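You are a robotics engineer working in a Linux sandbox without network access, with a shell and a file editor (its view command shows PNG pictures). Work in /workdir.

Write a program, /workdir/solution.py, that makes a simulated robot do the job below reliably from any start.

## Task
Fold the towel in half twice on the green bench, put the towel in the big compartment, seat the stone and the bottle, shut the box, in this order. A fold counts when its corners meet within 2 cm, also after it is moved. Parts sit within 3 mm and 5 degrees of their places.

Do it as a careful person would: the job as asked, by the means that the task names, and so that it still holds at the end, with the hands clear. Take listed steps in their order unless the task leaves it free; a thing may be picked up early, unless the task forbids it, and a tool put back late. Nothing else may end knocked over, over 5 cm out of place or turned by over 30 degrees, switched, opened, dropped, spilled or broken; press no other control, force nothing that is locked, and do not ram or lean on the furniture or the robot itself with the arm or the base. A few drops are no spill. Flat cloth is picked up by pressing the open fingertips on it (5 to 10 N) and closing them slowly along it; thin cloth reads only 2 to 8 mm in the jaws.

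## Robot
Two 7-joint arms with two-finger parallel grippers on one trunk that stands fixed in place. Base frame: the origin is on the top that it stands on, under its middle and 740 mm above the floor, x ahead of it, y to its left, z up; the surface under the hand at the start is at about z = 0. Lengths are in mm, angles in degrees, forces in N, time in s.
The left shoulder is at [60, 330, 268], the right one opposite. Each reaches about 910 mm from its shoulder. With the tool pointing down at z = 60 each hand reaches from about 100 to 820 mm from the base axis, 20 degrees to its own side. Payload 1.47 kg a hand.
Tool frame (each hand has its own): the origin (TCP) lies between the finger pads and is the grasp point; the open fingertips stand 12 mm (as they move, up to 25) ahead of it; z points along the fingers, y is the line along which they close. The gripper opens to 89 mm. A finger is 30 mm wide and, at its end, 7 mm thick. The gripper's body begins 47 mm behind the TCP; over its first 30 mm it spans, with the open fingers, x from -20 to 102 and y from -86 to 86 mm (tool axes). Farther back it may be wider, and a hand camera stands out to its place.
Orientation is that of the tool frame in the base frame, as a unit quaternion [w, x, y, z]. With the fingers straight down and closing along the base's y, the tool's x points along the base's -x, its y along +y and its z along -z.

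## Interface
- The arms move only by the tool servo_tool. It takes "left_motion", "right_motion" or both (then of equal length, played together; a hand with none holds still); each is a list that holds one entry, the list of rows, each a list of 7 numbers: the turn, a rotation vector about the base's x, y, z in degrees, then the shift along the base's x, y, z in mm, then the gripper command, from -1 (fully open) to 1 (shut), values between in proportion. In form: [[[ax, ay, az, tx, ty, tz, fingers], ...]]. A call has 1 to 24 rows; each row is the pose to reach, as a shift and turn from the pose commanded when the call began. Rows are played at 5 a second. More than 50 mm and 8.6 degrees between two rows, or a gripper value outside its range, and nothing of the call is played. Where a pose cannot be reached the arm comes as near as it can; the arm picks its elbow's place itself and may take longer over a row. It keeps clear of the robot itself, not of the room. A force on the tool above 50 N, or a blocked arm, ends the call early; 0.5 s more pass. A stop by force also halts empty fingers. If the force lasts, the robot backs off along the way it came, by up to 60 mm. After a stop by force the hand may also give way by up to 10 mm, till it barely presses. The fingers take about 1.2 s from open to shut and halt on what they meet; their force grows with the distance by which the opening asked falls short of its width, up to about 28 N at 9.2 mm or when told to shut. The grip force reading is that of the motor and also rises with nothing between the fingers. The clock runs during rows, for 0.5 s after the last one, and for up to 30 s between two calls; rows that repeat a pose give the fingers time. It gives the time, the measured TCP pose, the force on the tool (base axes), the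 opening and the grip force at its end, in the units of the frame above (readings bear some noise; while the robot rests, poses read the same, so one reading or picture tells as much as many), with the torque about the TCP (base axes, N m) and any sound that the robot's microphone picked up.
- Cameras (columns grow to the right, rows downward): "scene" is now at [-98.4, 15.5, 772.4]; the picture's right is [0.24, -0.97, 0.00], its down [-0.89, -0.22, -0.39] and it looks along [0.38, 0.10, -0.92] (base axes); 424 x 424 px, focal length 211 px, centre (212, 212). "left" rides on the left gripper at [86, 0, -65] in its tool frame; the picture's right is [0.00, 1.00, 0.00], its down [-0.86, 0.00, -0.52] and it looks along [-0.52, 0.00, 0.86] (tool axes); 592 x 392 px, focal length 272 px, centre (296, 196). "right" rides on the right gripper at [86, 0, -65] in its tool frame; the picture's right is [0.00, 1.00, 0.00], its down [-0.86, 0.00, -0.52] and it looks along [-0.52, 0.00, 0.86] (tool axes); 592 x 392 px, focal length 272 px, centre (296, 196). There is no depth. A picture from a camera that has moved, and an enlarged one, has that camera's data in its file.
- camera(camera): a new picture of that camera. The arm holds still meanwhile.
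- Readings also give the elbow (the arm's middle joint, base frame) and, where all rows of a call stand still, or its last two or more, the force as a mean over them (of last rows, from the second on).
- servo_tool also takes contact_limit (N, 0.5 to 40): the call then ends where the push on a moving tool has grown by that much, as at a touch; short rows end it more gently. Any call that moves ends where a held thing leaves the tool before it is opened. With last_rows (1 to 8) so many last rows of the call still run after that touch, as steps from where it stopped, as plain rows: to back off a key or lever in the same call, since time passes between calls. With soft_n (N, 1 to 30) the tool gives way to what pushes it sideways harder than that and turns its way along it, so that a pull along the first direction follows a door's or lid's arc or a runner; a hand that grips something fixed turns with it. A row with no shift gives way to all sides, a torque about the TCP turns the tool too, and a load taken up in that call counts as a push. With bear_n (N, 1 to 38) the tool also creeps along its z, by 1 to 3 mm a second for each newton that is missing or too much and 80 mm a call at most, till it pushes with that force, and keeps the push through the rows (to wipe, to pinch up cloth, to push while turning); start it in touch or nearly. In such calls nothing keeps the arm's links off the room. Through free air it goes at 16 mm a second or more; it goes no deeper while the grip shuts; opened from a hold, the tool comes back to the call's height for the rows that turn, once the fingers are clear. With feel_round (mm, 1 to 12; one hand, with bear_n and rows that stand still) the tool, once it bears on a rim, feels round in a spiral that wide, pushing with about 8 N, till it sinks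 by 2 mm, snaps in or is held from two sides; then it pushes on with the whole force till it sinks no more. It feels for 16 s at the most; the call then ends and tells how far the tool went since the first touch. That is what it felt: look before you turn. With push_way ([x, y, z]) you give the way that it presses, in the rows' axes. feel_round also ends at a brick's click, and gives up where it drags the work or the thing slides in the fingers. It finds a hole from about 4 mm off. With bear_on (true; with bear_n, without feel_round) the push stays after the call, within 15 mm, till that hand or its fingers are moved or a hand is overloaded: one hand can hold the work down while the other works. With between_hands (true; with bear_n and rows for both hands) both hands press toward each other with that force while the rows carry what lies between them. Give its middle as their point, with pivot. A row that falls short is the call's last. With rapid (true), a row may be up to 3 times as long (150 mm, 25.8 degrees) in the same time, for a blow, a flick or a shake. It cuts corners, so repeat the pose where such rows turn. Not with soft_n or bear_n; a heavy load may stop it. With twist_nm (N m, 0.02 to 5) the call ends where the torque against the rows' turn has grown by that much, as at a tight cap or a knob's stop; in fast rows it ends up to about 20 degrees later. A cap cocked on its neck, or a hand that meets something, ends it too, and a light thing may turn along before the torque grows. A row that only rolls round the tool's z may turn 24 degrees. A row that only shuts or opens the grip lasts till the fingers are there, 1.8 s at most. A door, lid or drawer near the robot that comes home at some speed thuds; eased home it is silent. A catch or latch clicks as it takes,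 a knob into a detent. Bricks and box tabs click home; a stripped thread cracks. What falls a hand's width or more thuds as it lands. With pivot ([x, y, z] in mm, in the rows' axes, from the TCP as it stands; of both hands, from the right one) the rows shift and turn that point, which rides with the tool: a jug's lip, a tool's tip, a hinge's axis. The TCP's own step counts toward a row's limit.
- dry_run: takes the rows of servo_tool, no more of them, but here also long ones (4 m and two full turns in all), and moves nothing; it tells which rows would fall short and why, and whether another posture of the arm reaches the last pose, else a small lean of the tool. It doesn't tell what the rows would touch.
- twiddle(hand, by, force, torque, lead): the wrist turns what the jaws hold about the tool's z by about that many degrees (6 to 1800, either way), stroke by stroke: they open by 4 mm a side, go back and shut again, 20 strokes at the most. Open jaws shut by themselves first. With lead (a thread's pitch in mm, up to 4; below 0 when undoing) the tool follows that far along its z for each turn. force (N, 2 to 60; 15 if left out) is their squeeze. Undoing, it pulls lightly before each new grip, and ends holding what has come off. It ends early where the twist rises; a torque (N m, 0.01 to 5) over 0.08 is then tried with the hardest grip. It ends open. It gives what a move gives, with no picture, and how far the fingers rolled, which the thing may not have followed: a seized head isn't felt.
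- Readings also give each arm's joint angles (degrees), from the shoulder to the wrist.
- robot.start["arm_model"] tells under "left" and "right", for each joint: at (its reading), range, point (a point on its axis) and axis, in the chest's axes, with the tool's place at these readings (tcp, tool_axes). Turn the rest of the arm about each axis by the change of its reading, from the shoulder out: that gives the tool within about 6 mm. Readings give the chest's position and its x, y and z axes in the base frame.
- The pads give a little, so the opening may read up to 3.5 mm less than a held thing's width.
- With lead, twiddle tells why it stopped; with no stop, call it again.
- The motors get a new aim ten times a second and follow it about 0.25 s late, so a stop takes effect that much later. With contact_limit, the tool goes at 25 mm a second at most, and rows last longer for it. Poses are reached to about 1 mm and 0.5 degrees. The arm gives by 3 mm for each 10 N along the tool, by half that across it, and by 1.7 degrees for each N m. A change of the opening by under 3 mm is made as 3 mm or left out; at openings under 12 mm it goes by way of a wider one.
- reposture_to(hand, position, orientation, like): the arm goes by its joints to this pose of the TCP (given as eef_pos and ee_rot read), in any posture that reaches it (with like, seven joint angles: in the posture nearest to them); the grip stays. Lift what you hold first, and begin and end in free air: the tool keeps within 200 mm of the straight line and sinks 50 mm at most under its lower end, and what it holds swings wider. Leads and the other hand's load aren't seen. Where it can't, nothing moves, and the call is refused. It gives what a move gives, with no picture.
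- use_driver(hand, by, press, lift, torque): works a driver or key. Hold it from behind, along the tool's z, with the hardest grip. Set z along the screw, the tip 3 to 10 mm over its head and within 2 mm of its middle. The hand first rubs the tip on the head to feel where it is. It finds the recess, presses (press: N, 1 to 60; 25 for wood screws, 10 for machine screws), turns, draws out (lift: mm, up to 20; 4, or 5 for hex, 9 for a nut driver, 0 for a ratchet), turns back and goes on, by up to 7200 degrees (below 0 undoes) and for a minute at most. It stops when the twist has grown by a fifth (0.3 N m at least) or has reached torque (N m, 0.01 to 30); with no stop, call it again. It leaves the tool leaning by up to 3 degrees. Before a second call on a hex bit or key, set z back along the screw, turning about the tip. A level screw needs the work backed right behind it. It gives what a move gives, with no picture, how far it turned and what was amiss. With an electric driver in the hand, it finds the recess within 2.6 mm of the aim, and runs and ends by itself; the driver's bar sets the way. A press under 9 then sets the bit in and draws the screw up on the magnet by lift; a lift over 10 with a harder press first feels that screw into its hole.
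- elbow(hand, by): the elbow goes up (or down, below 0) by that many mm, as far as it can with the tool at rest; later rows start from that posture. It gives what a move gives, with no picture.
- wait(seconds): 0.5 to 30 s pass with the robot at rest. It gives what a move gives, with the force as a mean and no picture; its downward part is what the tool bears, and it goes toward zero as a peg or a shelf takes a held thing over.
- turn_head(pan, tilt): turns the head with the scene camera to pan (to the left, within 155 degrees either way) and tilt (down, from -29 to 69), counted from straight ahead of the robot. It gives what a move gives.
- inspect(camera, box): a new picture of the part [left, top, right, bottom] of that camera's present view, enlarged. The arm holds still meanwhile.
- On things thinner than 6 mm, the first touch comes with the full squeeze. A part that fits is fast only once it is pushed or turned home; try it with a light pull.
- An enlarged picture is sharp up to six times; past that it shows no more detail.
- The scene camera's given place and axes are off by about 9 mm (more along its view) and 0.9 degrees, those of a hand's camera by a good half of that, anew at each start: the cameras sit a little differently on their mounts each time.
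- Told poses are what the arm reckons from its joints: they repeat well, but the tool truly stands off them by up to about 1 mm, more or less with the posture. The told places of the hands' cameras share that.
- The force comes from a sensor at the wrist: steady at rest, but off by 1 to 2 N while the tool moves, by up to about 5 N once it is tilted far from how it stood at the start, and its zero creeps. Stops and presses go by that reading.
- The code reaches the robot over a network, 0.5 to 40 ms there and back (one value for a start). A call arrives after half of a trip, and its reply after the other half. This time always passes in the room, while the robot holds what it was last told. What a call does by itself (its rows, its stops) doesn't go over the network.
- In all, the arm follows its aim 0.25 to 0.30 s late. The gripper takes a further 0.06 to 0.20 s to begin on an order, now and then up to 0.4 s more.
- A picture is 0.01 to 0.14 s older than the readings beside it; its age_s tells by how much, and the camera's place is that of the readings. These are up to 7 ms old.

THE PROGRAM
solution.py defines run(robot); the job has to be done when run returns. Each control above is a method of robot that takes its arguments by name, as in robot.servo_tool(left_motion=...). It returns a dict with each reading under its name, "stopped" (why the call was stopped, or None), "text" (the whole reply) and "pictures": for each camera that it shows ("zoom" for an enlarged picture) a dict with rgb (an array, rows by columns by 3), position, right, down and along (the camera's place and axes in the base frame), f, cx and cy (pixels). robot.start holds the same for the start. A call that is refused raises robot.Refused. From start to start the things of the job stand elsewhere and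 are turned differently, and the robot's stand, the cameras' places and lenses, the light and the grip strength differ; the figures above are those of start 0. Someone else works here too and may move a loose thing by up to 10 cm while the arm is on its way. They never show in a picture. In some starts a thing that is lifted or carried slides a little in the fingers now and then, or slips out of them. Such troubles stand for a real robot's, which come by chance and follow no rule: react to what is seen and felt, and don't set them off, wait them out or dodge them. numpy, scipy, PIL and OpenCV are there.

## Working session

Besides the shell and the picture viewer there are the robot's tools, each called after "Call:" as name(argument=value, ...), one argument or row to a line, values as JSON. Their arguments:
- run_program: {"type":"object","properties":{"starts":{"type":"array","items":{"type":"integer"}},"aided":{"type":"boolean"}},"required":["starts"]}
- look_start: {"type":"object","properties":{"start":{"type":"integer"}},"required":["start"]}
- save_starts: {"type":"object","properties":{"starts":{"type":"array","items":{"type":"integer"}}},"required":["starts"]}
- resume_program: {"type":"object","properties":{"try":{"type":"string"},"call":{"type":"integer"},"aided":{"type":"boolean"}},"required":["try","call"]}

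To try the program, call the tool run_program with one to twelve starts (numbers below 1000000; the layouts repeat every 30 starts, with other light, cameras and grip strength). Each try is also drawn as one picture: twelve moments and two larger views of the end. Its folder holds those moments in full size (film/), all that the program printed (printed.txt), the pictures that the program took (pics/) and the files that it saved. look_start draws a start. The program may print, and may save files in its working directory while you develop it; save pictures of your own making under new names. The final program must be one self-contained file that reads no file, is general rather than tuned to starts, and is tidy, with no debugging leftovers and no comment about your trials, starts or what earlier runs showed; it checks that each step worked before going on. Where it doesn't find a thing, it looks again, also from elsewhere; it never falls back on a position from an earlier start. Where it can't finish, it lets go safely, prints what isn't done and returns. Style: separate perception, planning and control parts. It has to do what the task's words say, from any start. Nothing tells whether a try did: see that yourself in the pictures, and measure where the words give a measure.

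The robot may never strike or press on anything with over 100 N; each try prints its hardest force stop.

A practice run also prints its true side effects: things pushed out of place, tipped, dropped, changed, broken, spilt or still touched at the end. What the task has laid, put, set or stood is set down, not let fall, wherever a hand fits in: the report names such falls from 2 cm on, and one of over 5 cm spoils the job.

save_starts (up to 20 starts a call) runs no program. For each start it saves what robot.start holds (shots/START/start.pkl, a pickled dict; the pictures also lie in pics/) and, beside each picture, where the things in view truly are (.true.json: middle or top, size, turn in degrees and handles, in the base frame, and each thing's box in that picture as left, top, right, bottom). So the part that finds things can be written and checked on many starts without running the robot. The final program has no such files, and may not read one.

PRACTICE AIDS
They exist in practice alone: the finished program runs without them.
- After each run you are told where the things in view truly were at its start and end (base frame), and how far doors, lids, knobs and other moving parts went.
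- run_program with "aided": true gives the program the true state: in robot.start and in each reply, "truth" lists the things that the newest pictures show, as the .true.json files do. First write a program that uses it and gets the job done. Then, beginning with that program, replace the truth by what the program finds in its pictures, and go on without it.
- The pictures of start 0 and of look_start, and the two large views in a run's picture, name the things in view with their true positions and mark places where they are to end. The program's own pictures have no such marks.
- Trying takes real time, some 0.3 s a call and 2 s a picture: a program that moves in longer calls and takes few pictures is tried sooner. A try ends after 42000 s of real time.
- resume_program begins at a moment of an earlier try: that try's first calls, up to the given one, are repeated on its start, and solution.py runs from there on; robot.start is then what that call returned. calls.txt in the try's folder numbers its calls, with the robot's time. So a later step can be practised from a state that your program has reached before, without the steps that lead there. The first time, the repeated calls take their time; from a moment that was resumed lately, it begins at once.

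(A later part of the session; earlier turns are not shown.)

View /workdir/dev/m.png

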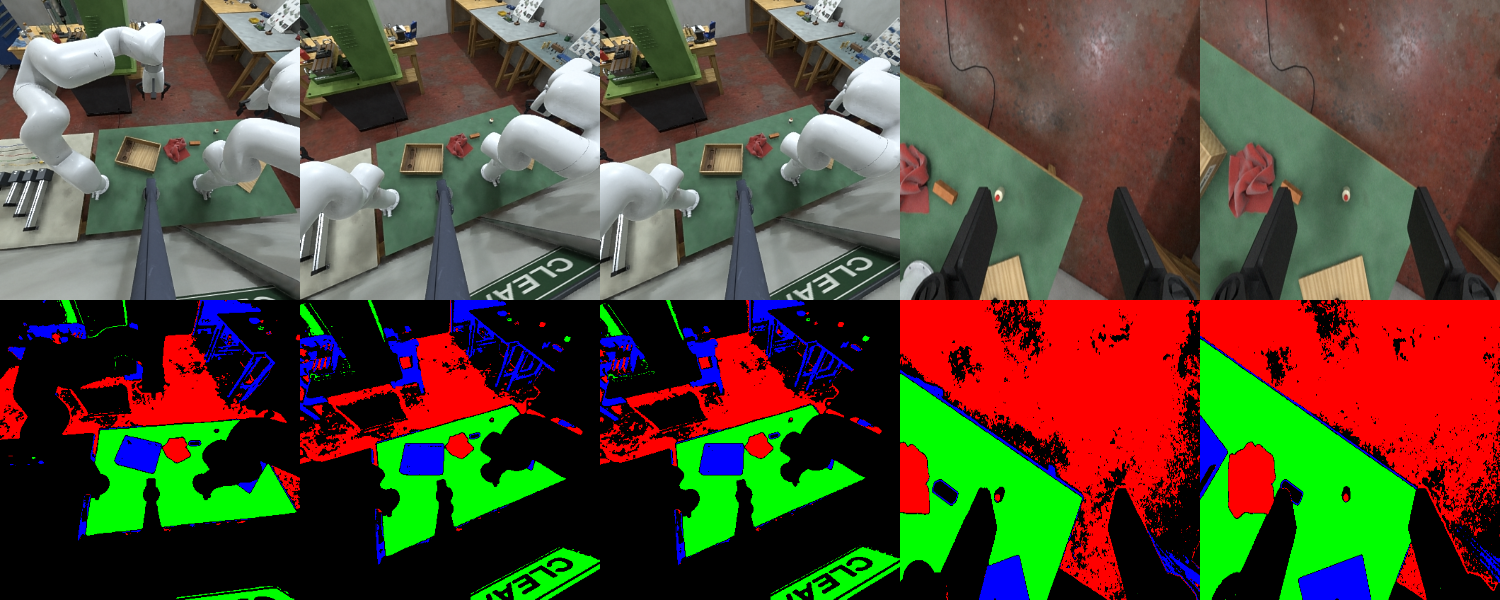

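```bash
cd /workdir/dev; grep -n "def bounding_rect" -A8 ../src/*.py | cut -d- -f3-;  grep -n "def overlook" -A12 ../src/*.py | cut -d- -f3-; python3 - <<'E'
from off import *
v=load('../runs/166_start63/v023.pkl')
for f in ('021','023'):
  v=load(f'../runs/166_start63/v{f}.pkl'); print(v.d['mount'],find_bench(v)[0])
d=pickle.load(open('../runs/166_start63/s055.pkl','rb')); print(d['mounts']['scene'])
for px in blobs(ndimage.binary_opening(v.material("bench")), 40)[:8]: print(len(px),px.mean(0),bounding_rect(v.on_plane(px,0.)[:,:2]))
S=[]
for f in glob.glob('../runs/1[0-6]*/s0[3-7]*.pkl'):
    d=pickle.load(open(f,'rb')); S.append(d['bench']['size'])
print(np.percentile(S,[0,2,10,50,90,98,100],axis=0).T)
room,things=room_of('166_start64/s097.pkl'); d=pickle.load(open('../runs/166_start64/s097.pkl','rb'))
import lib; lib.note=print
T=Towel([load(f'../runs/166_start64/v{n:03d}.pkl') for n in d['views']],room.bench); P=StrokePlanner(room,things['box'])
for h in sorted(unfolding_holds(T),key=lambda h:h.cost)[:2]:
    print(h)
    for st in h.stroke.stances:
        carry,c=P._taking(Hold(h.stroke,[np.array(h.bites)]),st)
        if np.isfinite(c[0]):
            co=P._course(h,st,[s[:,0] for s in carry],{}); print(st,c,bool(co),co and plan_approach(co,room.without(*SEATS)),way_margin(st,postures_at(st,carry[0][:,0]),[s[:,0] for s in carry],P.room))
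E
```

```text
../src/a_head.py:177:def bounding_rect(points, height=0.0):
    centre, size, yaw = cv2.minAreaRect(np.asarray(points, np.float32)[:, :2].copy())
    if size[0] < size[1]:
        size, yaw = size[::-1], yaw + 90
    return Rect(np.array(centre), yaw, size, height)


def cuboid(length, width, low, high):
    return np.array(list(itertools.product((-length / 2, length / 2), (-width / 2, width / 2), (low, high))))
../src/h_control.py:248:    def overlook(self):
        return self.eyes.turn_head(self.bench.centre[1] / 15 if self.bench else 0.0, 62.0)

    def look_at(self, target, distance=340.0, avoid=None):
        hand = self._aim_camera(target, distance, avoid)
        return self.eyes.look(hand) if hand else self.eyes.enlarge("scene", target + drum(200, 0, 40))

    def scan(self, points, distance):
        """Three enlarged pictures of some points from a row of places, and then one of all that is round them."""
        arms, target = self.arms, (points.min(0) + points.max(0)) / 2
        hand = self._aim_camera(target, distance) or self._aim_camera(target, 400.0)
        if hand is None:
            raise Trouble("no hand gets a look at the towel")
[0. 0. 0. 0. 0. 0.] Rect(centre=array([ 209.16, -229.15]), yaw=95.13629198074341, size=(1212.6104736328125, 707.1143798828125), height=0.0, rim=0.0)
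[0. 0. 0. 0. 0. 0.] Rect(centre=array([ 209.31, -229.3 ]), yaw=95.08986902236938, size=(1212.6719970703125, 707.4077758789062), height=0.0, rim=0.0)
[array([ 26.54, 227.33,  -3.67,  14.18,  -1.96,  -0.18])]
21022 [213.68 255.88] Rect(centre=array([ 209.31, -229.3 ]), yaw=95.08986902236938, size=(1212.6719970703125, 707.4077758789062), height=0.0, rim=0.0)
4444 [340.7  389.03] Rect(centre=array([-457.67, -352.02]), yaw=94.56923580169678, size=(658.6857299804688, 102.13159942626953), height=0.0, rim=0.0)
583 [381.6  398.67] Rect(centre=array([-511.2 , -493.21]), yaw=94.5427713394165, size=(357.3393249511719, 13.343849182128906), height=0.0, rim=0.0)
558 [13.01 31.26] Rect(centre=array([3620.43, 1684.1 ]), yaw=23.091869354248047, size=(1917.954833984375, 158.59034729003906), height=0.0, rim=0.0)
218 [104.75  24.17] Rect(centre=array([3433.22,  504.94]), yaw=8.095547676086426, size=(2132.8056640625, 72.25861358642578), height=0.0, rim=0.0)
56 [375.11  54.05] Rect(centre=array([ 1667.53, -2275.57]), yaw=130.18114852905273, size=(206.09500122070312, 74.29694366455078), height=0.0, rim=0.0)
[[1182.77 1184.26 1186.38 1195.32 1205.88 1213.08 1424.08]
 [ 692.96  693.18  698.14  703.52  706.78  720.2   843.66]]
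Hold(stroke=Stroke(kind='pinch', offsets=(-3.0,), width=0.0, length=300.0), bites=[array([ 230.94, -166.24,  116.66])], cost=np.float64(6.501557631417225), station=None)
(Jaw(hand='left', side=1, twist=0.0),) [2.79] False False -7.050241147954068
(Jaw(hand='left', side=-1, twist=0.0),) [2.27] True [-70.99  18.56  -0.   113.63   0.    47.82 -97.66] 31.150620334220804
(Jaw(hand='right', side=1, twist=0.0),) [9.43] False False -22.34903821676287
(Jaw(hand='right', side=-1, twist=0.0),) [9.43] False False -22.3490382167629
Hold(stroke=Stroke(kind='pinch', offsets=(3.0,), width=0.0, length=300.0), bites=[array([ 294.52, -188.01,   25.54])], cost=np.float64(101.7741104875451), station=None)
(Jaw(hand='right', side=1, twist=0.0),) [3.1] True [ 31.19 -28.72   0.   164.95   0.    43.77 -84.34] 1.0364221092963106
(Jaw(hand='right', side=-1, twist=0.0),) [3.1] True [ 31.19 -28.72   0.   164.95   0.    43.77  95.66] 1.0364221092962822
```

```bash
cd /workdir; grep -n "def scene_camera_mount" -A22 src/c_edges.py | cut -d- -f2-; grep -n "def fit_mount" -A25 src/c_edges.py | cut -d- -f2-; grep -n "def hand_camera_mount" -A28 src/c_edges.py | cut -d- -f2-; grep -n "\.lift\b" src/*.py
```

```text
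71:def scene_camera_mount(views, things):
    """How the scene camera sits, from where it sees the feet of the arms and things of known place."""
    bodies = [(thing.pose, HULLS[thing.name]) for thing in things]
    bodies += [(standing(foot.centre, 0), drum(foot.rim, 0, 8)) for foot in FEET[:2]]

    def outlines(mount):
        for view, (pose, hull) in itertools.product(views, bodies):
            edges = pose.outward(silhouette(view.mounted(mount), pose, hull))
            yield view, view.greenness, lambda trial, view=view, edges=edges: view.mounted(trial).project(edges)

    return fit_edges(np.zeros(6), np.repeat([6.0, 0.6], 3), outlines, (20, 10, 5, 2))[0]


# ======================================================================================
# Perception: the bench and the rigid things
# ======================================================================================

MATERIALS = {"box": "wood", "lid": "wood", "stone": "stone", "bottle": "pale"}


def blobs(mask, least):
    """The pixels of each patch of a mask, largest first."""
    labels, count = ndimage.label(mask)
60:def hand_camera_mount(view, tool, opening):
    """How a hand's camera sits, from where it sees the open fingers; None if they are not seen well."""
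    finger = FINGER_EDGES + [0, opening / 2, tip_length(opening)]
    edges = tool.outward(np.r_[finger, finger[:, ::-1] * [1, -1, 1]])
    outlines = [(view, view.linear.mean(-1), lambda mount: view.mounted(mount).project(edges))]
    fits = [fit_edges([0, down, along, 0, 0, 0], np.repeat([3.0, 0.35], 3), lambda _: outlines, (20, 10, 5, 2))
            for down, along in ((0, 0), (0, 6), (0, -6), (3, 6), (-3, -6))]
    mount, support = max(fits, key=lambda fit: fit[1])
    return mount if support > 0.7 else None


def scene_camera_mount(views, things):
    """How the scene camera sits, from where it sees the feet of the arms and things of known place."""
    bodies = [(thing.pose, HULLS[thing.name]) for thing in things]
    bodies += [(standing(foot.centre, 0), drum(foot.rim, 0, 8)) for foot in FEET[:2]]

    def outlines(mount):
        for view, (pose, hull) in itertools.product(views, bodies):
            edges = pose.outward(silhouette(view.mounted(mount), pose, hull))
            yield view, view.greenness, lambda trial, view=view, edges=edges: view.mounted(trial).project(edges)

    return fit_edges(np.zeros(6), np.repeat([6.0, 0.6], 3), outlines, (20, 10, 5, 2))[0]


# ======================================================================================
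# Perception: the bench and the rigid things
# ======================================================================================

MATERIALS = {"box": "wood", "lid": "wood", "stone": "stone", "bottle": "pale"}
src/g_strokes.py:446:        lifted[:, good], high, high_winding = poise(stance, [placed(hold.bites[0][good], stroke.lift[0])], stroke.lift[1], TILTS, self.room)
```

```bash
cd /workdir; grep -n "def fit_edges" -A32 src/c_edges.py | cut -d- -f2-; cd dev; python3 - <<'E'
from off import *
M=[];H=[]
for r in glob.glob('../runs/1[0-6]*'):
    for f in sorted(glob.glob(r+'/s0[3-7]*.pkl'))[:1]:
        d=pickle.load(open(f,'rb')); M.append(d['mounts']['scene'][0]); H+=d['mounts']['left']+d['mounts']['right']
print(len(M),np.percentile(np.abs(M),[50,90,98,100],axis=0)); print(np.percentile(np.abs(H),[50,90,99,100],axis=0))
E
```

```text
31:def fit_edges(guess, spread, outlines, reaches):
    """Adjusts `guess` till the outlines lie on edges. Returns it with the share of the pieces that do.

    `outlines(values)` lists (view, image, trace), where `trace(values)` gives the pieces in that picture.
    """
    values = guess = np.asarray(guess, float)
    for reach in reaches:
        found = [(trace, *find_edges(view, image, trace(values), reach)) for view, image, trace in outlines(values)]

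        def misses(trial):
            return np.concatenate([((trace(trial).mean(1) - marks) * normals).sum(-1)[rises > 4.0]
                                   for trace, marks, normals, rises in found])

        values = least_squares(lambda trial: np.r_[misses(trial), (trial - guess) / spread * reach / 8], values,
                               loss="soft_l1", f_scale=reach / 10, x_scale=spread, max_nfev=15).x
    return values, (np.abs(misses(values)) < 1.0).sum() / sum(len(entry[1]) for entry in found)


def silhouette(view, pose, hull):
    """The pieces of a convex body's outline in a view, in the body's own axes."""
    order = cv2.convexHull(view.project(pose.outward(hull)).clip(-1e4, 1e4).astype(np.float32), returnPoints=False)[:, 0]
    return pieces(hull[order], hull[np.roll(order, -1)], np.ptp(hull, axis=0).max() / 18)


# Straight edges of an open finger, from the middle of its pad's tip.
FINGER_EDGES = pieces([(17.3, 2.5, -3.3), (17.3, 6.3, -5), (9.5, 13.1, -16), (-11, 0.1, -1.1), (-14.4, 0.1, -36)],
                      [(17.3, 5.0, -3.3), (17.3, 6.3, -14), (9.5, 13.1, -30), (11, 0.1, -1.1), (-14.4, 0.1, -6)], 2.4)


def hand_camera_mount(view, tool, opening):
    """How a hand's camera sits, from where it sees the open fingers; None if they are not seen well."""
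    finger = FINGER_EDGES + [0, opening / 2, tip_length(opening)]
    edges = tool.outward(np.r_[finger, finger[:, ::-1] * [1, -1, 1]])
49 [[  9.11  18.85   5.32   1.11   0.44   0.21]
 [ 24.01  26.15  17.82   1.69   1.28   0.71]
 [ 35.01  80.01  30.39   5.24   2.12   0.75]
 [ 64.08 227.33  30.67  14.18   3.81   0.76]]
[[ 2.27  1.78  3.4   0.15  0.19  0.21]
 [ 4.81  5.15  7.64  0.42  0.67  0.54]
 [ 7.03  6.14 11.5   0.69  0.87  0.77]
 [ 7.48  7.11 13.25  2.77  0.92  2.82]]
```

```bash
cd /workdir; grep -n "def search" -A22 src/h_control.py | cut -d- -f2-; cd dev; cat > t2.py <<'E'
from off import *
import lib
f0=lib.fit_edges
R=sorted(glob.glob('../runs/16[456]*')); out={k:[] for k in (1,.4,.2)}
for r in R:
    d=pickle.load(open(sorted(glob.glob(r+'/s0*.pkl'))[0],'rb')); th=[Thing(n,Pose(**d['things'][n])) for n in ('lid','box')]
    V=[]
    for f in sorted(glob.glob(r+'/v0[0-4]*.pkl')):
        v=load(f)
        if v.cam=='scene' and v.focal>260 and not v.d['mount'].any(): V.append(v)
    for k in out:
        S=[]
        def fe(g,s,o,re): x=f0(g,s*k,o,re); S.append(x[1]); return x
        lib.fit_edges=fe; m=lib.scene_camera_mount(V[:4],th); out[k].append(np.r_[m,S[0]])
for k in out: o=np.array(out[k]); print(k,np.median(o,0),o.std(0),np.abs(o).max(0),np.sort(o[:,6])[:4])
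E
timeout 570 python3 t2.py
```

```text
282:    def search(self, names, looks):
        """Looks for things anew: with the head, then with the hands wherever the bare bench has not been seen."""
        for name in names:
            self.things.pop(name, None)
        self.rest(*HANDS)
        self.overlook()
        views = overview = [self.eyes.enlarge("scene", at_height(self.bench.outward((along, 0.0)), 0.0) + drum(330, 0, 40))
                            for along in (-290.0, 0.0, 290.0)]
        unseen = replace(self.bench, size=np.subtract(self.bench.size, 60)).lattice(20)
        for looks_left in range(looks, -1, -1):
            self._note(views, [name for name in names if name not in self.things])
            for view in views:
                points = at_height(unseen, 0.0)
                unseen = unseen[(view.sample(view.material("bench"), view.project(points)) < 0.5) | (view.pixel_size(points) > 2.4)]
            hidden = unseen[self.room.without("towel").clearance(unseen) > 12]
            if set(names) <= set(self.things) or not len(hidden) or not looks_left:
                break
            near = norm(hidden[:, None] - hidden) < 130
            spot = hidden[near[near.sum(1).argmax()]].mean(0)
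            views = [self.look_at(at_height(spot, 0.0))]
            unseen = unseen[norm(unseen - spot) > 110]
        return overview

1 [ 9.54 16.11 -2.89  1.1  -0.36 -0.02  0.22] [16.23 40.92 11.06  2.58  0.99  0.4   0.06] [ 64.08 227.33  30.67  14.18   3.81   0.75   0.34] [0.09 0.09 0.11 0.14]
0.4 [ 7.73 13.56 -4.62  0.95 -0.28 -0.07  0.22] [11.9  10.4  10.91  0.72  0.72  0.41  0.06] [32.19 26.11 30.68  1.74  1.94  0.81  0.34] [0.1  0.1  0.13 0.15]
0.2 [ 6.97  9.12 -3.63  0.66 -0.23 -0.06  0.22] [11.03  9.24 11.04  0.62  0.66  0.41  0.06] [27.55 24.41 30.72  1.69  1.66  0.94  0.34] [0.11 0.11 0.13 0.16]
```

```bash
cd /workdir && python3 - <<'E'
import sys; sys.path.insert(0,'dev')
from ed import *
sub('c_edges.py','np.repeat([6.0, 0.6], 3), outlines','np.repeat([1.5, 0.15], 3), outlines')
between('g_strokes.py','''    def lift(self):''','''    @property
    def release''','''    def lifts(self):
        """(along, aside, height) by which a bite is lifted for the towel to hang."""
        if self.kind == "pinch":
            return (20.0, 30.0 * self.side, 130.0), (50.0, 70.0 * self.side, 250.0), (60.0, 80.0 * self.side, 400.0)
        return ((84.0, 0.0, 266.0),) if self.kind == "stow" else ((20.0, 0.0, 160.0), (45.0, 0.0, 300.0))

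''')
between('g_strokes.py','''        lifted, good = bitten.copy()''','''    def _costs''','''        states = [bitten]
        for *place, height in stroke.lifts:
            lifted, good = bitten.copy(), margin > 0
            lifted[:, good], high, high_winding = poise(stance, [placed(hold.bites[0][good], *place)], height, TILTS, self.room)
            margin[good] = np.where((high_winding == winding[:, good]).all(0), np.minimum(margin[good], high), 0.0)
            states.append(lifted)
        laying = 0.0 if stroke.kind == "pinch" else self._workable(stroke, stance)[1].min(initial=np.inf)
        return states, tightness(margin) + laying

''')
sub('g_strokes.py','''& (last < allowed)
''','''& (last < allowed) & (norm(steps) > 40)
''')
E
cat > dev/e60.py <<'E'
import os
START = int(os.getcwd().split('start')[-1].split('/')[0]) if 'start' in os.getcwd() else -1
VARS = {1: (50, 42, .2), 0: (45, 30, 0.)}
PINCH_ROOM, _o, _d = VARS[START // 30 % 2]; BITES['pinch'] = Rub(_o, 0.0, _d, 0.3, 8.0)
_u0 = Unfurler.unfurl
def _u1(s):
    try: _u0(s); HIST.append('OK')
    except Trouble: pass
    raise TimeoutError
Unfurler.unfurl = _u1
Folder.let_go = (lambda f0: lambda s: None if sys.exc_info()[0] is TimeoutError else f0(s))(Folder.let_go)
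Folder._clear = lambda *a: None
_peek0 = peek
def peek(tag, m):
    if tag == 'around': snap(m.holder, [186, 110, 406, 330], 'offer')
    elif tag == 'offer':
        keep(_S['place'], meeting=vars(m)); scene_at(m.top - [0, 0, 40], 55, 'top')
        t = _S['place'].arms.pose(m.runner); K = KK(); i = norm(K - t.point).argmin(); note('FLAP', m.runner[0], m.flap, int(m.roll), i, (t.inward(K[i]) - [0, 0, 24.5]).round())
    elif tag != 'taken': _peek0(tag, m)
E
sh dev/b.sh dev/cloth.py dev/e60.py
```

```text
(no output)
```

Call:
run_program(
  starts=[30,32,33,34,36,37,60,62,63,64,66,67],
  aided=true,
)

```text
start 30: the program ran to its end; ended at 126 s after 73 calls; force stops 0; side effects: shop towel is still touched; picture: runs/167_start30/film.png
truly, at the start (base frame, mm): towel middle [200.0, 112.0, 16.0], its own corners [[180.0, 106.0, 1.0], [164.0, 37.0, 12.0], [151.0, 84.0, 24.0], [236.0, 231.0, 1.0]], 26% lying open; green bench top [274.0, 112.0, 0.0], turned -90.0 degrees; big compartment top [255.0, -162.0, 6.0], turned -37.0 degrees; cleaning kit box middle [273.0, -138.0, 31.0], turned -37.0 degrees; oilstone middle [38.0, 120.0, 13.0], turned 157.0 degrees; dropper bottle middle [71.0, 542.0, 23.0], turned 163.0 degrees; kit box lid middle [284.0, 424.0, 20.0], turned -29.0 degrees
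truly, at the end (base frame, mm): towel middle [383.0, 106.0, 271.0], its own corners [[382.0, 91.0, 159.0], [382.0, 132.0, 78.0], [362.0, 172.0, 256.0], [381.0, 103.0, 447.0]], 13% lying open; green bench top [274.0, 112.0, 0.0], turned -90.0 degrees; big compartment top [255.0, -162.0, 6.0], turned -37.0 degrees; cleaning kit box middle [273.0, -138.0, 31.0], turned -37.0 degrees; oilstone middle [38.0, 120.0, 13.0], turned 157.0 degrees; dropper bottle middle [71.0, 542.0, 23.0], turned 163.0 degrees; kit box lid middle [284.0, 424.0, 20.0], turned -29.0 degrees
!corner of T was not caught|370|5|min

start 32: the program ran to its end; ended at 169 s after 100 calls; force stops 0; side effects: shop towel is still touched; picture: runs/167_start32/film.png
truly, at the start (base frame, mm): towel middle [263.0, -210.0, 16.0], its own corners [[285.0, -199.0, 1.0], [306.0, -176.0, 23.0], [284.0, -136.0, 14.0], [218.0, -295.0, 1.0]], 28% lying open; green bench top [126.0, -187.0, 0.0], turned 89.0 degrees; big compartment top [328.0, 191.0, 6.0], turned 164.0 degrees; cleaning kit box middle [320.0, 162.0, 31.0], turned 164.0 degrees; oilstone middle [425.0, -170.0, 13.0], turned -143.0 degrees; dropper bottle middle [346.0, -352.0, 23.0], turned -98.0 degrees; kit box lid middle [41.0, -532.0, 20.0], turned 89.0 degrees
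truly, at the end (base frame, mm): towel middle [344.0, -100.0, 269.0], its own corners [[344.0, -86.0, 158.0], [337.0, -132.0, 77.0], [372.0, -158.0, 253.0], [359.0, -112.0, 453.0]], 13% lying open; green bench top [126.0, -187.0, 0.0], turned 89.0 degrees; big compartment top [328.0, 191.0, 6.0], turned 164.0 degrees; cleaning kit box middle [320.0, 162.0, 31.0], turned 164.0 degrees; oilstone middle [425.0, -170.0, 13.0], turned -143.0 degrees; dropper bottle middle [346.0, -352.0, 23.0], turned -98.0 degrees; kit box lid middle [41.0, -532.0, 20.0], turned 89.0 degrees
shift|!corner of T was not caught|377|6|min

start 33: the program ran to its end; ended at 181 s after 104 calls; force stops 0; side effects: shop towel is still touched; picture: runs/167_start33/film.png
truly, at the start (base frame, mm): towel middle [317.0, -187.0, 16.0], its own corners [[339.0, -185.0, 1.0], [356.0, -121.0, 7.0], [337.0, -122.0, 7.0], [261.0, -284.0, 1.0]], 29% lying open; green bench top [196.0, -212.0, 0.0], turned 95.0 degrees; big compartment top [252.0, 51.0, 6.0], turned -15.0 degrees; cleaning kit box middle [260.0, 81.0, 31.0], turned -15.0 degrees; oilstone middle [355.0, -324.0, 13.0], turned -89.0 degrees; dropper bottle middle [453.0, -502.0, 23.0], turned -139.0 degrees; kit box lid middle [170.0, -620.0, 20.0], turned -135.0 degrees
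truly, at the end (base frame, mm): towel middle [396.0, -15.0, 270.0], its own corners [[400.0, 7.0, 159.0], [395.0, -37.0, 77.0], [398.0, -68.0, 255.0], [410.0, -23.0, 455.0]], 14% lying open; green bench top [196.0, -212.0, 0.0], turned 95.0 degrees; big compartment top [252.0, 51.0, 6.0], turned -15.0 degrees; cleaning kit box middle [260.0, 81.0, 31.0], turned -15.0 degrees; oilstone middle [355.0, -324.0, 13.0], turned -89.0 degrees; dropper bottle middle [453.0, -502.0, 23.0], turned -139.0 degrees; kit box lid middle [170.0, -620.0, 20.0], turned -135.0 degrees
shift|!corner of T was not caught|379|7|min

start 34: the program ran to its end; ended at 145 s after 79 calls; force stops 0; side effects: shop towel is still touched; picture: runs/167_start34/film.png
truly, at the start (base frame, mm): towel middle [258.0, -100.0, 17.0], its own corners [[274.0, -101.0, 1.0], [311.0, -44.0, 6.0], [302.0, -35.0, 6.0], [199.0, -192.0, 1.0]], 26% lying open; green bench top [172.0, -148.0, 0.0], turned 93.0 degrees; big compartment top [274.0, 177.0, 6.0], turned -132.0 degrees; cleaning kit box middle [297.0, 156.0, 31.0], turned -132.0 degrees; oilstone middle [435.0, -209.0, 13.0], turned 27.0 degrees; dropper bottle middle [230.0, -328.0, 23.0], turned -27.0 degrees; kit box lid middle [255.0, -597.0, 20.0], turned 80.0 degrees
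truly, at the end (base frame, mm): towel middle [393.0, -102.0, 268.0], its own corners [[401.0, -90.0, 157.0], [384.0, -151.0, 75.0], [405.0, -25.0, 262.0], [409.0, -112.0, 451.0]], 15% lying open; green bench top [172.0, -148.0, 0.0], turned 93.0 degrees; big compartment top [274.0, 177.0, 6.0], turned -132.0 degrees; cleaning kit box middle [297.0, 156.0, 31.0], turned -132.0 degrees; oilstone middle [435.0, -209.0, 13.0], turned 27.0 degrees; dropper bottle middle [230.0, -328.0, 23.0], turned -27.0 degrees; kit box lid middle [255.0, -597.0, 20.0], turned 80.0 degrees
!corner of T was not caught|379|5|min

start 36: the program ran to its end; ended at 122 s after 81 calls; force stops 0; side effects: shop towel is still touched; picture: runs/167_start36/film.png
truly, at the start (base frame, mm): towel middle [362.0, -228.0, 15.0], its own corners [[379.0, -208.0, 1.0], [401.0, -161.0, 12.0], [402.0, -211.0, 26.0], [313.0, -344.0, 1.0]], 28% lying open; green bench top [199.0, -209.0, 0.0], turned 96.0 degrees; big compartment top [193.0, 124.0, 6.0], turned -162.0 degrees; cleaning kit box middle [203.0, 95.0, 31.0], turned -162.0 degrees; oilstone middle [477.0, -340.0, 13.0], turned -31.0 degrees; dropper bottle middle [473.0, -469.0, 23.0], turned -20.0 degrees; kit box lid middle [307.0, -517.0, 20.0], turned 172.0 degrees
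truly, at the end (base frame, mm): towel middle [315.0, -158.0, 177.0], its own corners [[321.0, -201.0, 130.0], [305.0, -98.0, 1.0], [325.0, -217.0, 83.0], [339.0, -185.0, 362.0]], 15% lying open; green bench top [199.0, -209.0, 0.0], turned 96.0 degrees; big compartment top [193.0, 124.0, 6.0], turned -162.0 degrees; cleaning kit box middle [203.0, 95.0, 31.0], turned -162.0 degrees; oilstone middle [477.0, -340.0, 13.0], turned -31.0 degrees; dropper bottle middle [473.0, -469.0, 23.0], turned -20.0 degrees; kit box lid middle [307.0, -517.0, 20.0], turned 172.0 degrees; yellow plug middle [205.0, 757.0, 7.0], turned -174.0 degrees; red plug middle [284.0, 770.0, 7.0], turned -174.0 degrees
!stopped (right hand): arm |373|4|min

start 37: the program ran to its end; ended at 117 s after 69 calls; force stops 0; side effects: shop towel is still touched; picture: runs/167_start37/film.png
truly, at the start (base frame, mm): towel middle [245.0, 151.0, 14.0], its own corners [[224.0, 144.0, 1.0], [199.0, 108.0, 24.0], [198.0, 90.0, 19.0], [312.0, 257.0, 1.0]], 29% lying open; green bench top [304.0, 104.0, 0.0], turned -94.0 degrees; big compartment top [284.0, -271.0, 6.0], turned -39.0 degrees; cleaning kit box middle [303.0, -247.0, 31.0], turned -39.0 degrees; oilstone middle [70.0, 151.0, 13.0], turned 37.0 degrees; kit box lid middle [407.0, 464.0, 20.0], turned -141.0 degrees
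truly, at the end (base frame, mm): towel middle [266.0, 106.0, 224.0], its own corners [[243.0, 178.0, 143.0], [233.0, 50.0, 37.0], [304.0, 153.0, 154.0], [294.0, 122.0, 363.0]], 15% lying open; green bench top [304.0, 104.0, 0.0], turned -94.0 degrees; big compartment top [284.0, -271.0, 6.0], turned -39.0 degrees; cleaning kit box middle [303.0, -247.0, 31.0], turned -39.0 degrees; oilstone middle [70.0, 151.0, 13.0], turned 37.0 degrees; dropper bottle middle [163.0, 443.0, 23.0], turned 67.0 degrees; kit box lid middle [407.0, 464.0, 20.0], turned -141.0 degrees
!a posture was refused: it |339|4|min

start 60: the program ran to its end; ended at 195 s after 127 calls; force stops 0; side effects: shop towel is still touched; picture: runs/167_start60/film.png
truly, at the start (base frame, mm): towel middle [200.0, 112.0, 16.0], its own corners [[180.0, 106.0, 1.0], [164.0, 37.0, 12.0], [151.0, 84.0, 24.0], [236.0, 231.0, 1.0]], 26% lying open; green bench top [274.0, 112.0, 0.0], turned -90.0 degrees; big compartment top [255.0, -162.0, 6.0], turned -37.0 degrees; cleaning kit box middle [273.0, -138.0, 31.0], turned -37.0 degrees; oilstone middle [38.0, 120.0, 13.0], turned 157.0 degrees; dropper bottle middle [71.0, 542.0, 23.0], turned 163.0 degrees; kit box lid middle [284.0, 424.0, 20.0], turned -29.0 degrees
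truly, at the end (base frame, mm): towel middle [391.0, 103.0, 302.0], its own corners [[379.0, 177.0, 208.0], [385.0, 38.0, 114.0], [405.0, 104.0, 253.0], [391.0, 92.0, 469.0]], 11% lying open; green bench top [274.0, 112.0, 0.0], turned -90.0 degrees; big compartment top [255.0, -162.0, 6.0], turned -37.0 degrees; cleaning kit box middle [273.0, -138.0, 31.0], turned -37.0 degrees; oilstone middle [38.0, 120.0, 13.0], turned 157.0 degrees; dropper bottle middle [71.0, 542.0, 23.0], turned 163.0 degrees; kit box lid middle [284.0, 424.0, 20.0], turned -29.0 degrees
OK|359|10|min

start 62: the program ran to its end; ended at 180 s after 102 calls; force stops 0; side effects: shop towel is still touched; picture: runs/167_start62/film.png
truly, at the start (base frame, mm): towel middle [263.0, -210.0, 16.0], its own corners [[285.0, -199.0, 1.0], [306.0, -176.0, 23.0], [284.0, -136.0, 14.0], [218.0, -295.0, 1.0]], 28% lying open; green bench top [126.0, -187.0, 0.0], turned 89.0 degrees; big compartment top [328.0, 191.0, 6.0], turned 164.0 degrees; cleaning kit box middle [320.0, 162.0, 31.0], turned 164.0 degrees; oilstone middle [425.0, -170.0, 13.0], turned -143.0 degrees; dropper bottle middle [346.0, -352.0, 23.0], turned -98.0 degrees; kit box lid middle [41.0, -532.0, 20.0], turned 89.0 degrees
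truly, at the end (base frame, mm): towel middle [347.0, -102.0, 270.0], its own corners [[352.0, -85.0, 160.0], [350.0, -123.0, 77.0], [354.0, -154.0, 252.0], [360.0, -112.0, 453.0]], 13% lying open; green bench top [126.0, -187.0, 0.0], turned 89.0 degrees; big compartment top [328.0, 191.0, 6.0], turned 164.0 degrees; cleaning kit box middle [320.0, 162.0, 31.0], turned 164.0 degrees; oilstone middle [425.0, -170.0, 13.0], turned -143.0 degrees; dropper bottle middle [346.0, -352.0, 23.0], turned -98.0 degrees; kit box lid middle [41.0, -532.0, 20.0], turned 89.0 degrees
shift|!corner of T was not caught|376|7|min

start 63: the program ran to its end; ended at 200 s after 124 calls; force stops 0; side effects: shop towel is still touched; picture: runs/167_start63/film.png
truly, at the start (base frame, mm): towel middle [317.0, -187.0, 16.0], its own corners [[339.0, -185.0, 1.0], [356.0, -121.0, 7.0], [337.0, -122.0, 7.0], [261.0, -284.0, 1.0]], 29% lying open; green bench top [196.0, -212.0, 0.0], turned 95.0 degrees; big compartment top [252.0, 51.0, 6.0], turned -15.0 degrees; cleaning kit box middle [260.0, 81.0, 31.0], turned -15.0 degrees; oilstone middle [355.0, -324.0, 13.0], turned -89.0 degrees; dropper bottle middle [453.0, -502.0, 23.0], turned -139.0 degrees; kit box lid middle [170.0, -620.0, 20.0], turned -135.0 degrees
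truly, at the end (base frame, mm): towel middle [392.0, -21.0, 269.0], its own corners [[389.0, 85.0, 205.0], [419.0, -64.0, 72.0], [405.0, -7.0, 211.0], [390.0, -9.0, 495.0]], 15% lying open; green bench top [196.0, -212.0, 0.0], turned 95.0 degrees; big compartment top [252.0, 51.0, 6.0], turned -15.0 degrees; cleaning kit box middle [260.0, 81.0, 31.0], turned -15.0 degrees; oilstone middle [355.0, -324.0, 13.0], turned -89.0 degrees; dropper bottle middle [453.0, -502.0, 23.0], turned -139.0 degrees; kit box lid middle [170.0, -620.0, 20.0], turned -135.0 degrees
shift|OK|428|8|min

start 64: the program ran to its end; ended at 134 s after 74 calls; force stops 0; side effects: shop towel is still touched; picture: runs/167_start64/film.png
truly, at the start (base frame, mm): towel middle [258.0, -100.0, 17.0], its own corners [[274.0, -101.0, 1.0], [311.0, -44.0, 6.0], [302.0, -35.0, 6.0], [199.0, -192.0, 1.0]], 26% lying open; green bench top [172.0, -148.0, 0.0], turned 93.0 degrees; big compartment top [274.0, 177.0, 6.0], turned -132.0 degrees; cleaning kit box middle [297.0, 156.0, 31.0], turned -132.0 degrees; oilstone middle [435.0, -209.0, 13.0], turned 27.0 degrees; dropper bottle middle [230.0, -328.0, 23.0], turned -27.0 degrees; kit box lid middle [255.0, -597.0, 20.0], turned 80.0 degrees
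truly, at the end (base frame, mm): towel middle [393.0, -102.0, 272.0], its own corners [[408.0, -84.0, 160.0], [380.0, -148.0, 80.0], [399.0, -25.0, 265.0], [410.0, -111.0, 451.0]], 15% lying open; green bench top [172.0, -148.0, 0.0], turned 93.0 degrees; big compartment top [274.0, 177.0, 6.0], turned -132.0 degrees; cleaning kit box middle [297.0, 156.0, 31.0], turned -132.0 degrees; oilstone middle [435.0, -209.0, 13.0], turned 27.0 degrees; dropper bottle middle [230.0, -328.0, 23.0], turned -27.0 degrees; kit box lid middle [255.0, -597.0, 20.0], turned 80.0 degrees
!corner of T was not caught|374|5|min

start 66: the program ran to its end; ended at 108 s after 66 calls; force stops 0; side effects: shop towel is still touched; picture: runs/167_start66/film.png
truly, at the start (base frame, mm): towel middle [362.0, -228.0, 15.0], its own corners [[379.0, -208.0, 1.0], [401.0, -161.0, 12.0], [402.0, -211.0, 26.0], [313.0, -344.0, 1.0]], 28% lying open; green bench top [199.0, -209.0, 0.0], turned 96.0 degrees; big compartment top [193.0, 124.0, 6.0], turned -162.0 degrees; cleaning kit box middle [203.0, 95.0, 31.0], turned -162.0 degrees; oilstone middle [477.0, -340.0, 13.0], turned -31.0 degrees; dropper bottle middle [473.0, -469.0, 23.0], turned -20.0 degrees; kit box lid middle [307.0, -517.0, 20.0], turned 172.0 degrees
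truly, at the end (base frame, mm): towel middle [312.0, -159.0, 176.0], its own corners [[319.0, -214.0, 132.0], [287.0, -95.0, 1.0], [351.0, -196.0, 83.0], [341.0, -170.0, 336.0]], 15% lying open; green bench top [199.0, -209.0, 0.0], turned 96.0 degrees; big compartment top [193.0, 124.0, 6.0], turned -162.0 degrees; cleaning kit box middle [203.0, 95.0, 31.0], turned -162.0 degrees; oilstone middle [477.0, -340.0, 13.0], turned -31.0 degrees; dropper bottle middle [473.0, -469.0, 23.0], turned -20.0 degrees; kit box lid middle [307.0, -517.0, 20.0], turned 172.0 degrees; yellow plug middle [205.0, 757.0, 7.0], turned -174.0 degrees; red plug middle [284.0, 770.0, 7.0], turned -174.0 degrees; blue plug middle [364.0, 772.0, 7.0], turned -174.0 degrees
!stopped (right hand): arm |348|4|min

start 67: the program ran to its end; ended at 140 s after 81 calls; force stops 0; side effects: shop towel is still touched; picture: runs/167_start67/film.png
truly, at the start (base frame, mm): towel middle [245.0, 151.0, 14.0], its own corners [[224.0, 144.0, 1.0], [199.0, 108.0, 24.0], [198.0, 90.0, 19.0], [312.0, 257.0, 1.0]], 29% lying open; green bench top [304.0, 104.0, 0.0], turned -94.0 degrees; big compartment top [284.0, -271.0, 6.0], turned -39.0 degrees; cleaning kit box middle [303.0, -247.0, 31.0], turned -39.0 degrees; oilstone middle [70.0, 151.0, 13.0], turned 37.0 degrees; kit box lid middle [407.0, 464.0, 20.0], turned -141.0 degrees
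truly, at the end (base frame, mm): towel middle [386.0, 39.0, 269.0], its own corners [[399.0, 8.0, 248.0], [369.0, 94.0, 79.0], [412.0, 40.0, 156.0], [399.0, 26.0, 441.0]], 16% lying open; green bench top [304.0, 104.0, 0.0], turned -94.0 degrees; big compartment top [284.0, -271.0, 6.0], turned -39.0 degrees; cleaning kit box middle [303.0, -247.0, 31.0], turned -39.0 degrees; oilstone middle [70.0, 151.0, 13.0], turned 37.0 degrees; dropper bottle middle [163.0, 443.0, 23.0], turned 67.0 degrees; kit box lid middle [407.0, 464.0, 20.0], turned -141.0 degrees
!corner of T was not caught|370|5|min
```

```bash
cd /workdir && python3 dev/ho.py 167; grep -hE "STOP|refused" runs/167_start*/log.txt | cut -c1-200; grep -h COURSE runs/167_start3[67]/log.txt | cut -c60-
```

```text
167_30 bitten [(3.1, 3.4)] | FLAP r -1 0 3 [ -3. -29. 10.] | clamp left 2.5
167_32 bitten [(2.3, 28.0)] | FLAP l 1 -180 3 [ 6. 27. 13.] | clamp right 3.3
167_33 bitten [(2.8, 8.7)] | FLAP l 1 -180 3 [ 4. 25. 16.] | clamp right 2.8
167_34 bitten [(2.7, 3.6)] | FLAP l 1 -180 3 [ 8. 28. 9.] | clamp right 3.1
167_36 bitten [(2.7, 7.6)]
167_37 bitten [(2.2, 27.7)]
167_60 bitten [(1.6, 28.1)] | FLAP r -1 0 3 [-36. -25. 11.] | clamp left 2.0 | hang 3 [5.4 1.2 9.4] | entered -8.0 0.85 -5.0 56 21 3.9 | clamp right 2.3 | hang 3 [5.4 1.2 9.4] | entered -8.0 0.85 -5.0 56 21 4.7 | clamp right 2.0 | ran 2 [48.4 15.4 59.2]
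167_62 bitten [(2.8, 5.0)] | FLAP l 1 -180 3 [ 4. 20. 22.] | clamp right 2.8
167_63 bitten [(2.1, 27.5)] | FLAP l 1 -180 3 [ 7. 23. 21.] | clamp right 2.1 | hang 3 [ -3. -0.4 -17.1] | entered -8.0 0.78 2.0 64 16 4.4 | clamp left 2.1 | ran 0 [-16. 0.4 -17.1]
167_64 bitten [(2.4, 27.5)] | FLAP l 1 -180 3 [ 9. 27. 8.] | clamp right 2.4
167_66 bitten [(2.8, 4.1)]
167_67 bitten [(2.3, 27.8)] | FLAP r 1 0 3 [-3. 26. -2.] | clamp left 2.3
[64 97s] STOP servo_tool stopped in row 4 (left hand): the held thing left the tool; the commanded pose is now the measured one
[67 108s] STOP servo_tool stopped in row 4 (left hand): the held thing left the tool; the commanded pose is now the measured one
[81 119s] STOP reposture_to stopped (right hand): the arm was blocked (upper arm on something outside); the commanded pose is now the measured one
[69 117s] TROUBLE a posture was refused: it found no way there; nothing moved
[66 102s] STOP servo_tool stopped in row 4 (left hand): the held thing left the tool; the commanded pose is now the measured one
[62 100s] STOP servo_tool stopped in row 4 (left hand): the held thing left the tool; the commanded pose is now the measured one
[66 105s] STOP reposture_to stopped (right hand): the arm was blocked (upper arm on something outside); the commanded pose is now the measured one
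0.0, length=300.0) (Jaw(hand='right', side=-1, twist=0.0),) 12.74 [[348.0, -312.0, 38.0]] [ 462. -198.  180.]
=0.0, length=300.0) (Jaw(hand='right', side=-1, twist=0.0),) 3.34 [[334.0, 216.0, -60.0]] [308. 176. -60.]
```

View /workdir/dev/m.png

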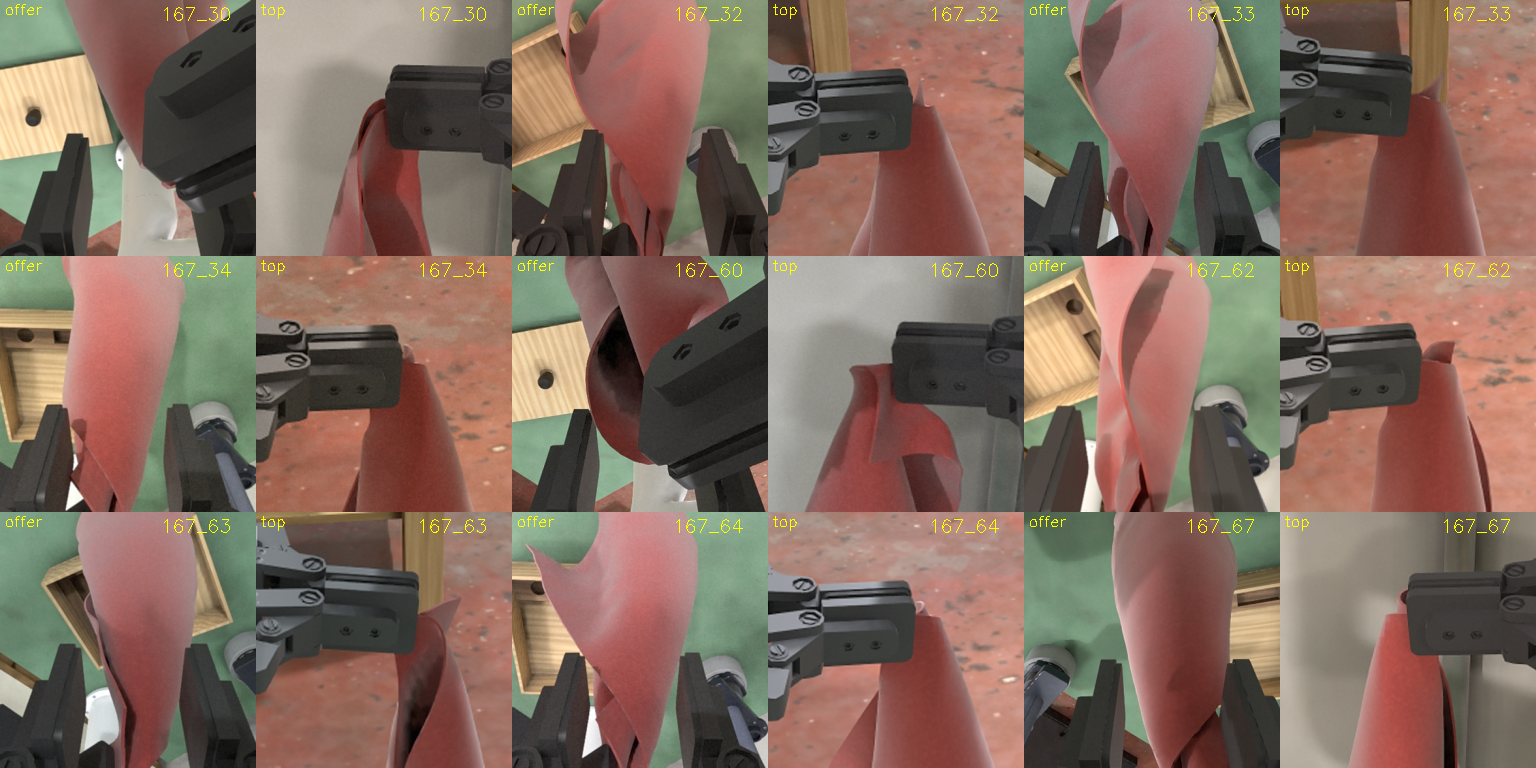

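```bash
cd /workdir && ls runs/167_start34/s*.pkl runs/167_start67/s*.pkl runs/167_start30/s*.pkl runs/165_start34/s*.pkl; grep -h "PEEK offer" runs/165_start34/log.txt runs/165_start67/log.txt; cat > dev/e62.py <<'E'
def offer(m, bank, lean=85.):
    return m.pose(m.runner, 0, 20., lean, m.roll + m.flap * bank + (360 if m.roll + m.flap * bank < -200 else 0))
def run(robot):
    n = robot.start['time']
    import glob
    path = min(CASES, key=lambda c: abs(float([l for l in open('/workdir/runs/' + c[:-8] + 'calls.txt') if l.startswith(str(int(c[-7:-4])) + ' ')][0].split()[1]) - n))
    place, d = restore(robot, path); m = Meeting(**d['meeting']); arms = place.arms; r, h = m.runner, m.holder
    place.eyes.look('scene')
    place.travel(h, m.pose(h, 80, 0, 80, -90))
    for bank in (0, 45, 90, 45, 20):
        arms.move({r: offer(m, bank)}, settle=4, lenient=True)
        snap(h, [166, 60, 426, 320], f'b{bank}'); scene_at(m.top - [0, 0, 40], 60, 'top')
        t = arms.pose(r); K = KK(); i = norm(K - t.point).argmin(); print(bank, (t.inward(K[i]) - [0, 0, 24.5]).round())
NCOL = 6
CASES = ['167_start34/s073.pkl', '167_start67/s075.pkl', '167_start30/s067.pkl']
E
sh dev/b.sh dev/e62.py
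```

```text
runs/165_start34/s069.pkl
runs/167_start30/s053.pkl
runs/167_start30/s068.pkl
runs/167_start34/s059.pkl
runs/167_start34/s074.pkl
runs/167_start67/s061.pkl
runs/167_start67/s076.pkl
[109 177s] PEEK offer 3 [-5.8  2.8 26.5]
[80 136s] PEEK offer 3 [-5.3  0.7 14. ]
```

```bash
cd /workdir && sed -i 's/s073/s074/; s/s075/s076/; s/s067/s068/; s/(0, 45, 90, 45, 20)/(0, 60, 35)/; s/ + (360 if.*0))$/)/' dev/e62.py && sed -i 's/arms.move({r: offer(m, bank)}, settle=4, lenient=True)/arms.move({r: offer(m, bank)}, settle=4, lenient=True)/' dev/e62.py && head -2 dev/e62.py && sh dev/b.sh dev/e62.py
```

```text
def offer(m, bank, lean=85.):
    return m.pose(m.runner, 0, 20., lean, m.roll + m.flap * bank)
```

Call:
resume_program(
  try="167_start34",
  call=74,
  aided=true,
)

```text
start 34: the program ran to its end; ended at 141 s after 12 calls; force stops 0; side effects: shop towel is still touched; picture: runs/168_start34/film.png
truly, at the start (base frame, mm): towel middle [258.0, -100.0, 17.0], its own corners [[274.0, -101.0, 1.0], [311.0, -44.0, 6.0], [302.0, -35.0, 6.0], [199.0, -192.0, 1.0]], 26% lying open; green bench top [172.0, -148.0, 0.0], turned 93.0 degrees; big compartment top [274.0, 177.0, 6.0], turned -132.0 degrees; cleaning kit box middle [297.0, 156.0, 31.0], turned -132.0 degrees; oilstone middle [435.0, -209.0, 13.0], turned 27.0 degrees; dropper bottle middle [230.0, -328.0, 23.0], turned -27.0 degrees; kit box lid middle [255.0, -597.0, 20.0], turned 80.0 degrees
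truly, at the end (base frame, mm): towel middle [390.0, -91.0, 267.0], its own corners [[419.0, -98.0, 165.0], [334.0, -74.0, 73.0], [456.0, -110.0, 240.0], [399.0, -118.0, 463.0]], 16% lying open; green bench top [172.0, -148.0, 0.0], turned 93.0 degrees; big compartment top [274.0, 177.0, 6.0], turned -132.0 degrees; cleaning kit box middle [297.0, 156.0, 31.0], turned -132.0 degrees; oilstone middle [435.0, -209.0, 13.0], turned 27.0 degrees; dropper bottle middle [230.0, -328.0, 23.0], turned -27.0 degrees; kit box lid middle [255.0, -597.0, 20.0], turned 80.0 degrees
0 [ 8. 27. 10.]
60 [ 2. 13. 27.]
35 [ 1. 11. 28.]
```

Call:
resume_program(
  try="167_start67",
  call=76,
  aided=true,
)

```text
start 67: the program ran to its end; ended at 139 s after 11 calls; force stops 0; side effects: shop towel is still touched; picture: runs/169_start67/film.png
truly, at the start (base frame, mm): towel middle [245.0, 151.0, 14.0], its own corners [[224.0, 144.0, 1.0], [199.0, 108.0, 24.0], [198.0, 90.0, 19.0], [312.0, 257.0, 1.0]], 29% lying open; green bench top [304.0, 104.0, 0.0], turned -94.0 degrees; big compartment top [284.0, -271.0, 6.0], turned -39.0 degrees; cleaning kit box middle [303.0, -247.0, 31.0], turned -39.0 degrees; oilstone middle [70.0, 151.0, 13.0], turned 37.0 degrees; kit box lid middle [407.0, 464.0, 20.0], turned -141.0 degrees
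truly, at the end (base frame, mm): towel middle [393.0, 32.0, 267.0], its own corners [[431.0, 50.0, 237.0], [336.0, 11.0, 75.0], [411.0, 76.0, 166.0], [415.0, 26.0, 466.0]], 16% lying open; green bench top [304.0, 104.0, 0.0], turned -94.0 degrees; big compartment top [284.0, -271.0, 6.0], turned -39.0 degrees; cleaning kit box middle [303.0, -247.0, 31.0], turned -39.0 degrees; oilstone middle [70.0, 151.0, 13.0], turned 37.0 degrees; dropper bottle middle [163.0, 443.0, 23.0], turned 67.0 degrees; kit box lid middle [407.0, 464.0, 20.0], turned -141.0 degrees
0 [-3. 27. -0.]
60 [-11.  18.  -7.]
35 [-10.  24.  -4.]
```

Call:
resume_program(
  try="167_start30",
  call=68,
  aided=true,
)

```text
start 30: the program ran to its end; ended at 126 s after 12 calls; force stops 0; side effects: shop towel is still touched; picture: runs/170_start30/film.png
truly, at the start (base frame, mm): towel middle [200.0, 112.0, 16.0], its own corners [[180.0, 106.0, 1.0], [164.0, 37.0, 12.0], [151.0, 84.0, 24.0], [236.0, 231.0, 1.0]], 26% lying open; green bench top [274.0, 112.0, 0.0], turned -90.0 degrees; big compartment top [255.0, -162.0, 6.0], turned -37.0 degrees; cleaning kit box middle [273.0, -138.0, 31.0], turned -37.0 degrees; oilstone middle [38.0, 120.0, 13.0], turned 157.0 degrees; dropper bottle middle [71.0, 542.0, 23.0], turned 163.0 degrees; kit box lid middle [284.0, 424.0, 20.0], turned -29.0 degrees
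truly, at the end (base frame, mm): towel middle [392.0, 94.0, 267.0], its own corners [[375.0, 97.0, 165.0], [404.0, 97.0, 73.0], [428.0, 73.0, 234.0], [382.0, 118.0, 464.0]], 14% lying open; green bench top [274.0, 112.0, 0.0], turned -90.0 degrees; big compartment top [255.0, -162.0, 6.0], turned -37.0 degrees; cleaning kit box middle [273.0, -138.0, 31.0], turned -37.0 degrees; oilstone middle [38.0, 120.0, 13.0], turned 157.0 degrees; dropper bottle middle [71.0, 542.0, 23.0], turned 163.0 degrees; kit box lid middle [284.0, 424.0, 20.0], turned -29.0 degrees
0 [ -3. -29.  10.]
60 [  1. -12.  28.]
35 [  0. -11.  28.]
```

```bash
cd /workdir && python3 dev/cs.py 168_start34 169_start67 170_start30
```

```text
(no output)
```

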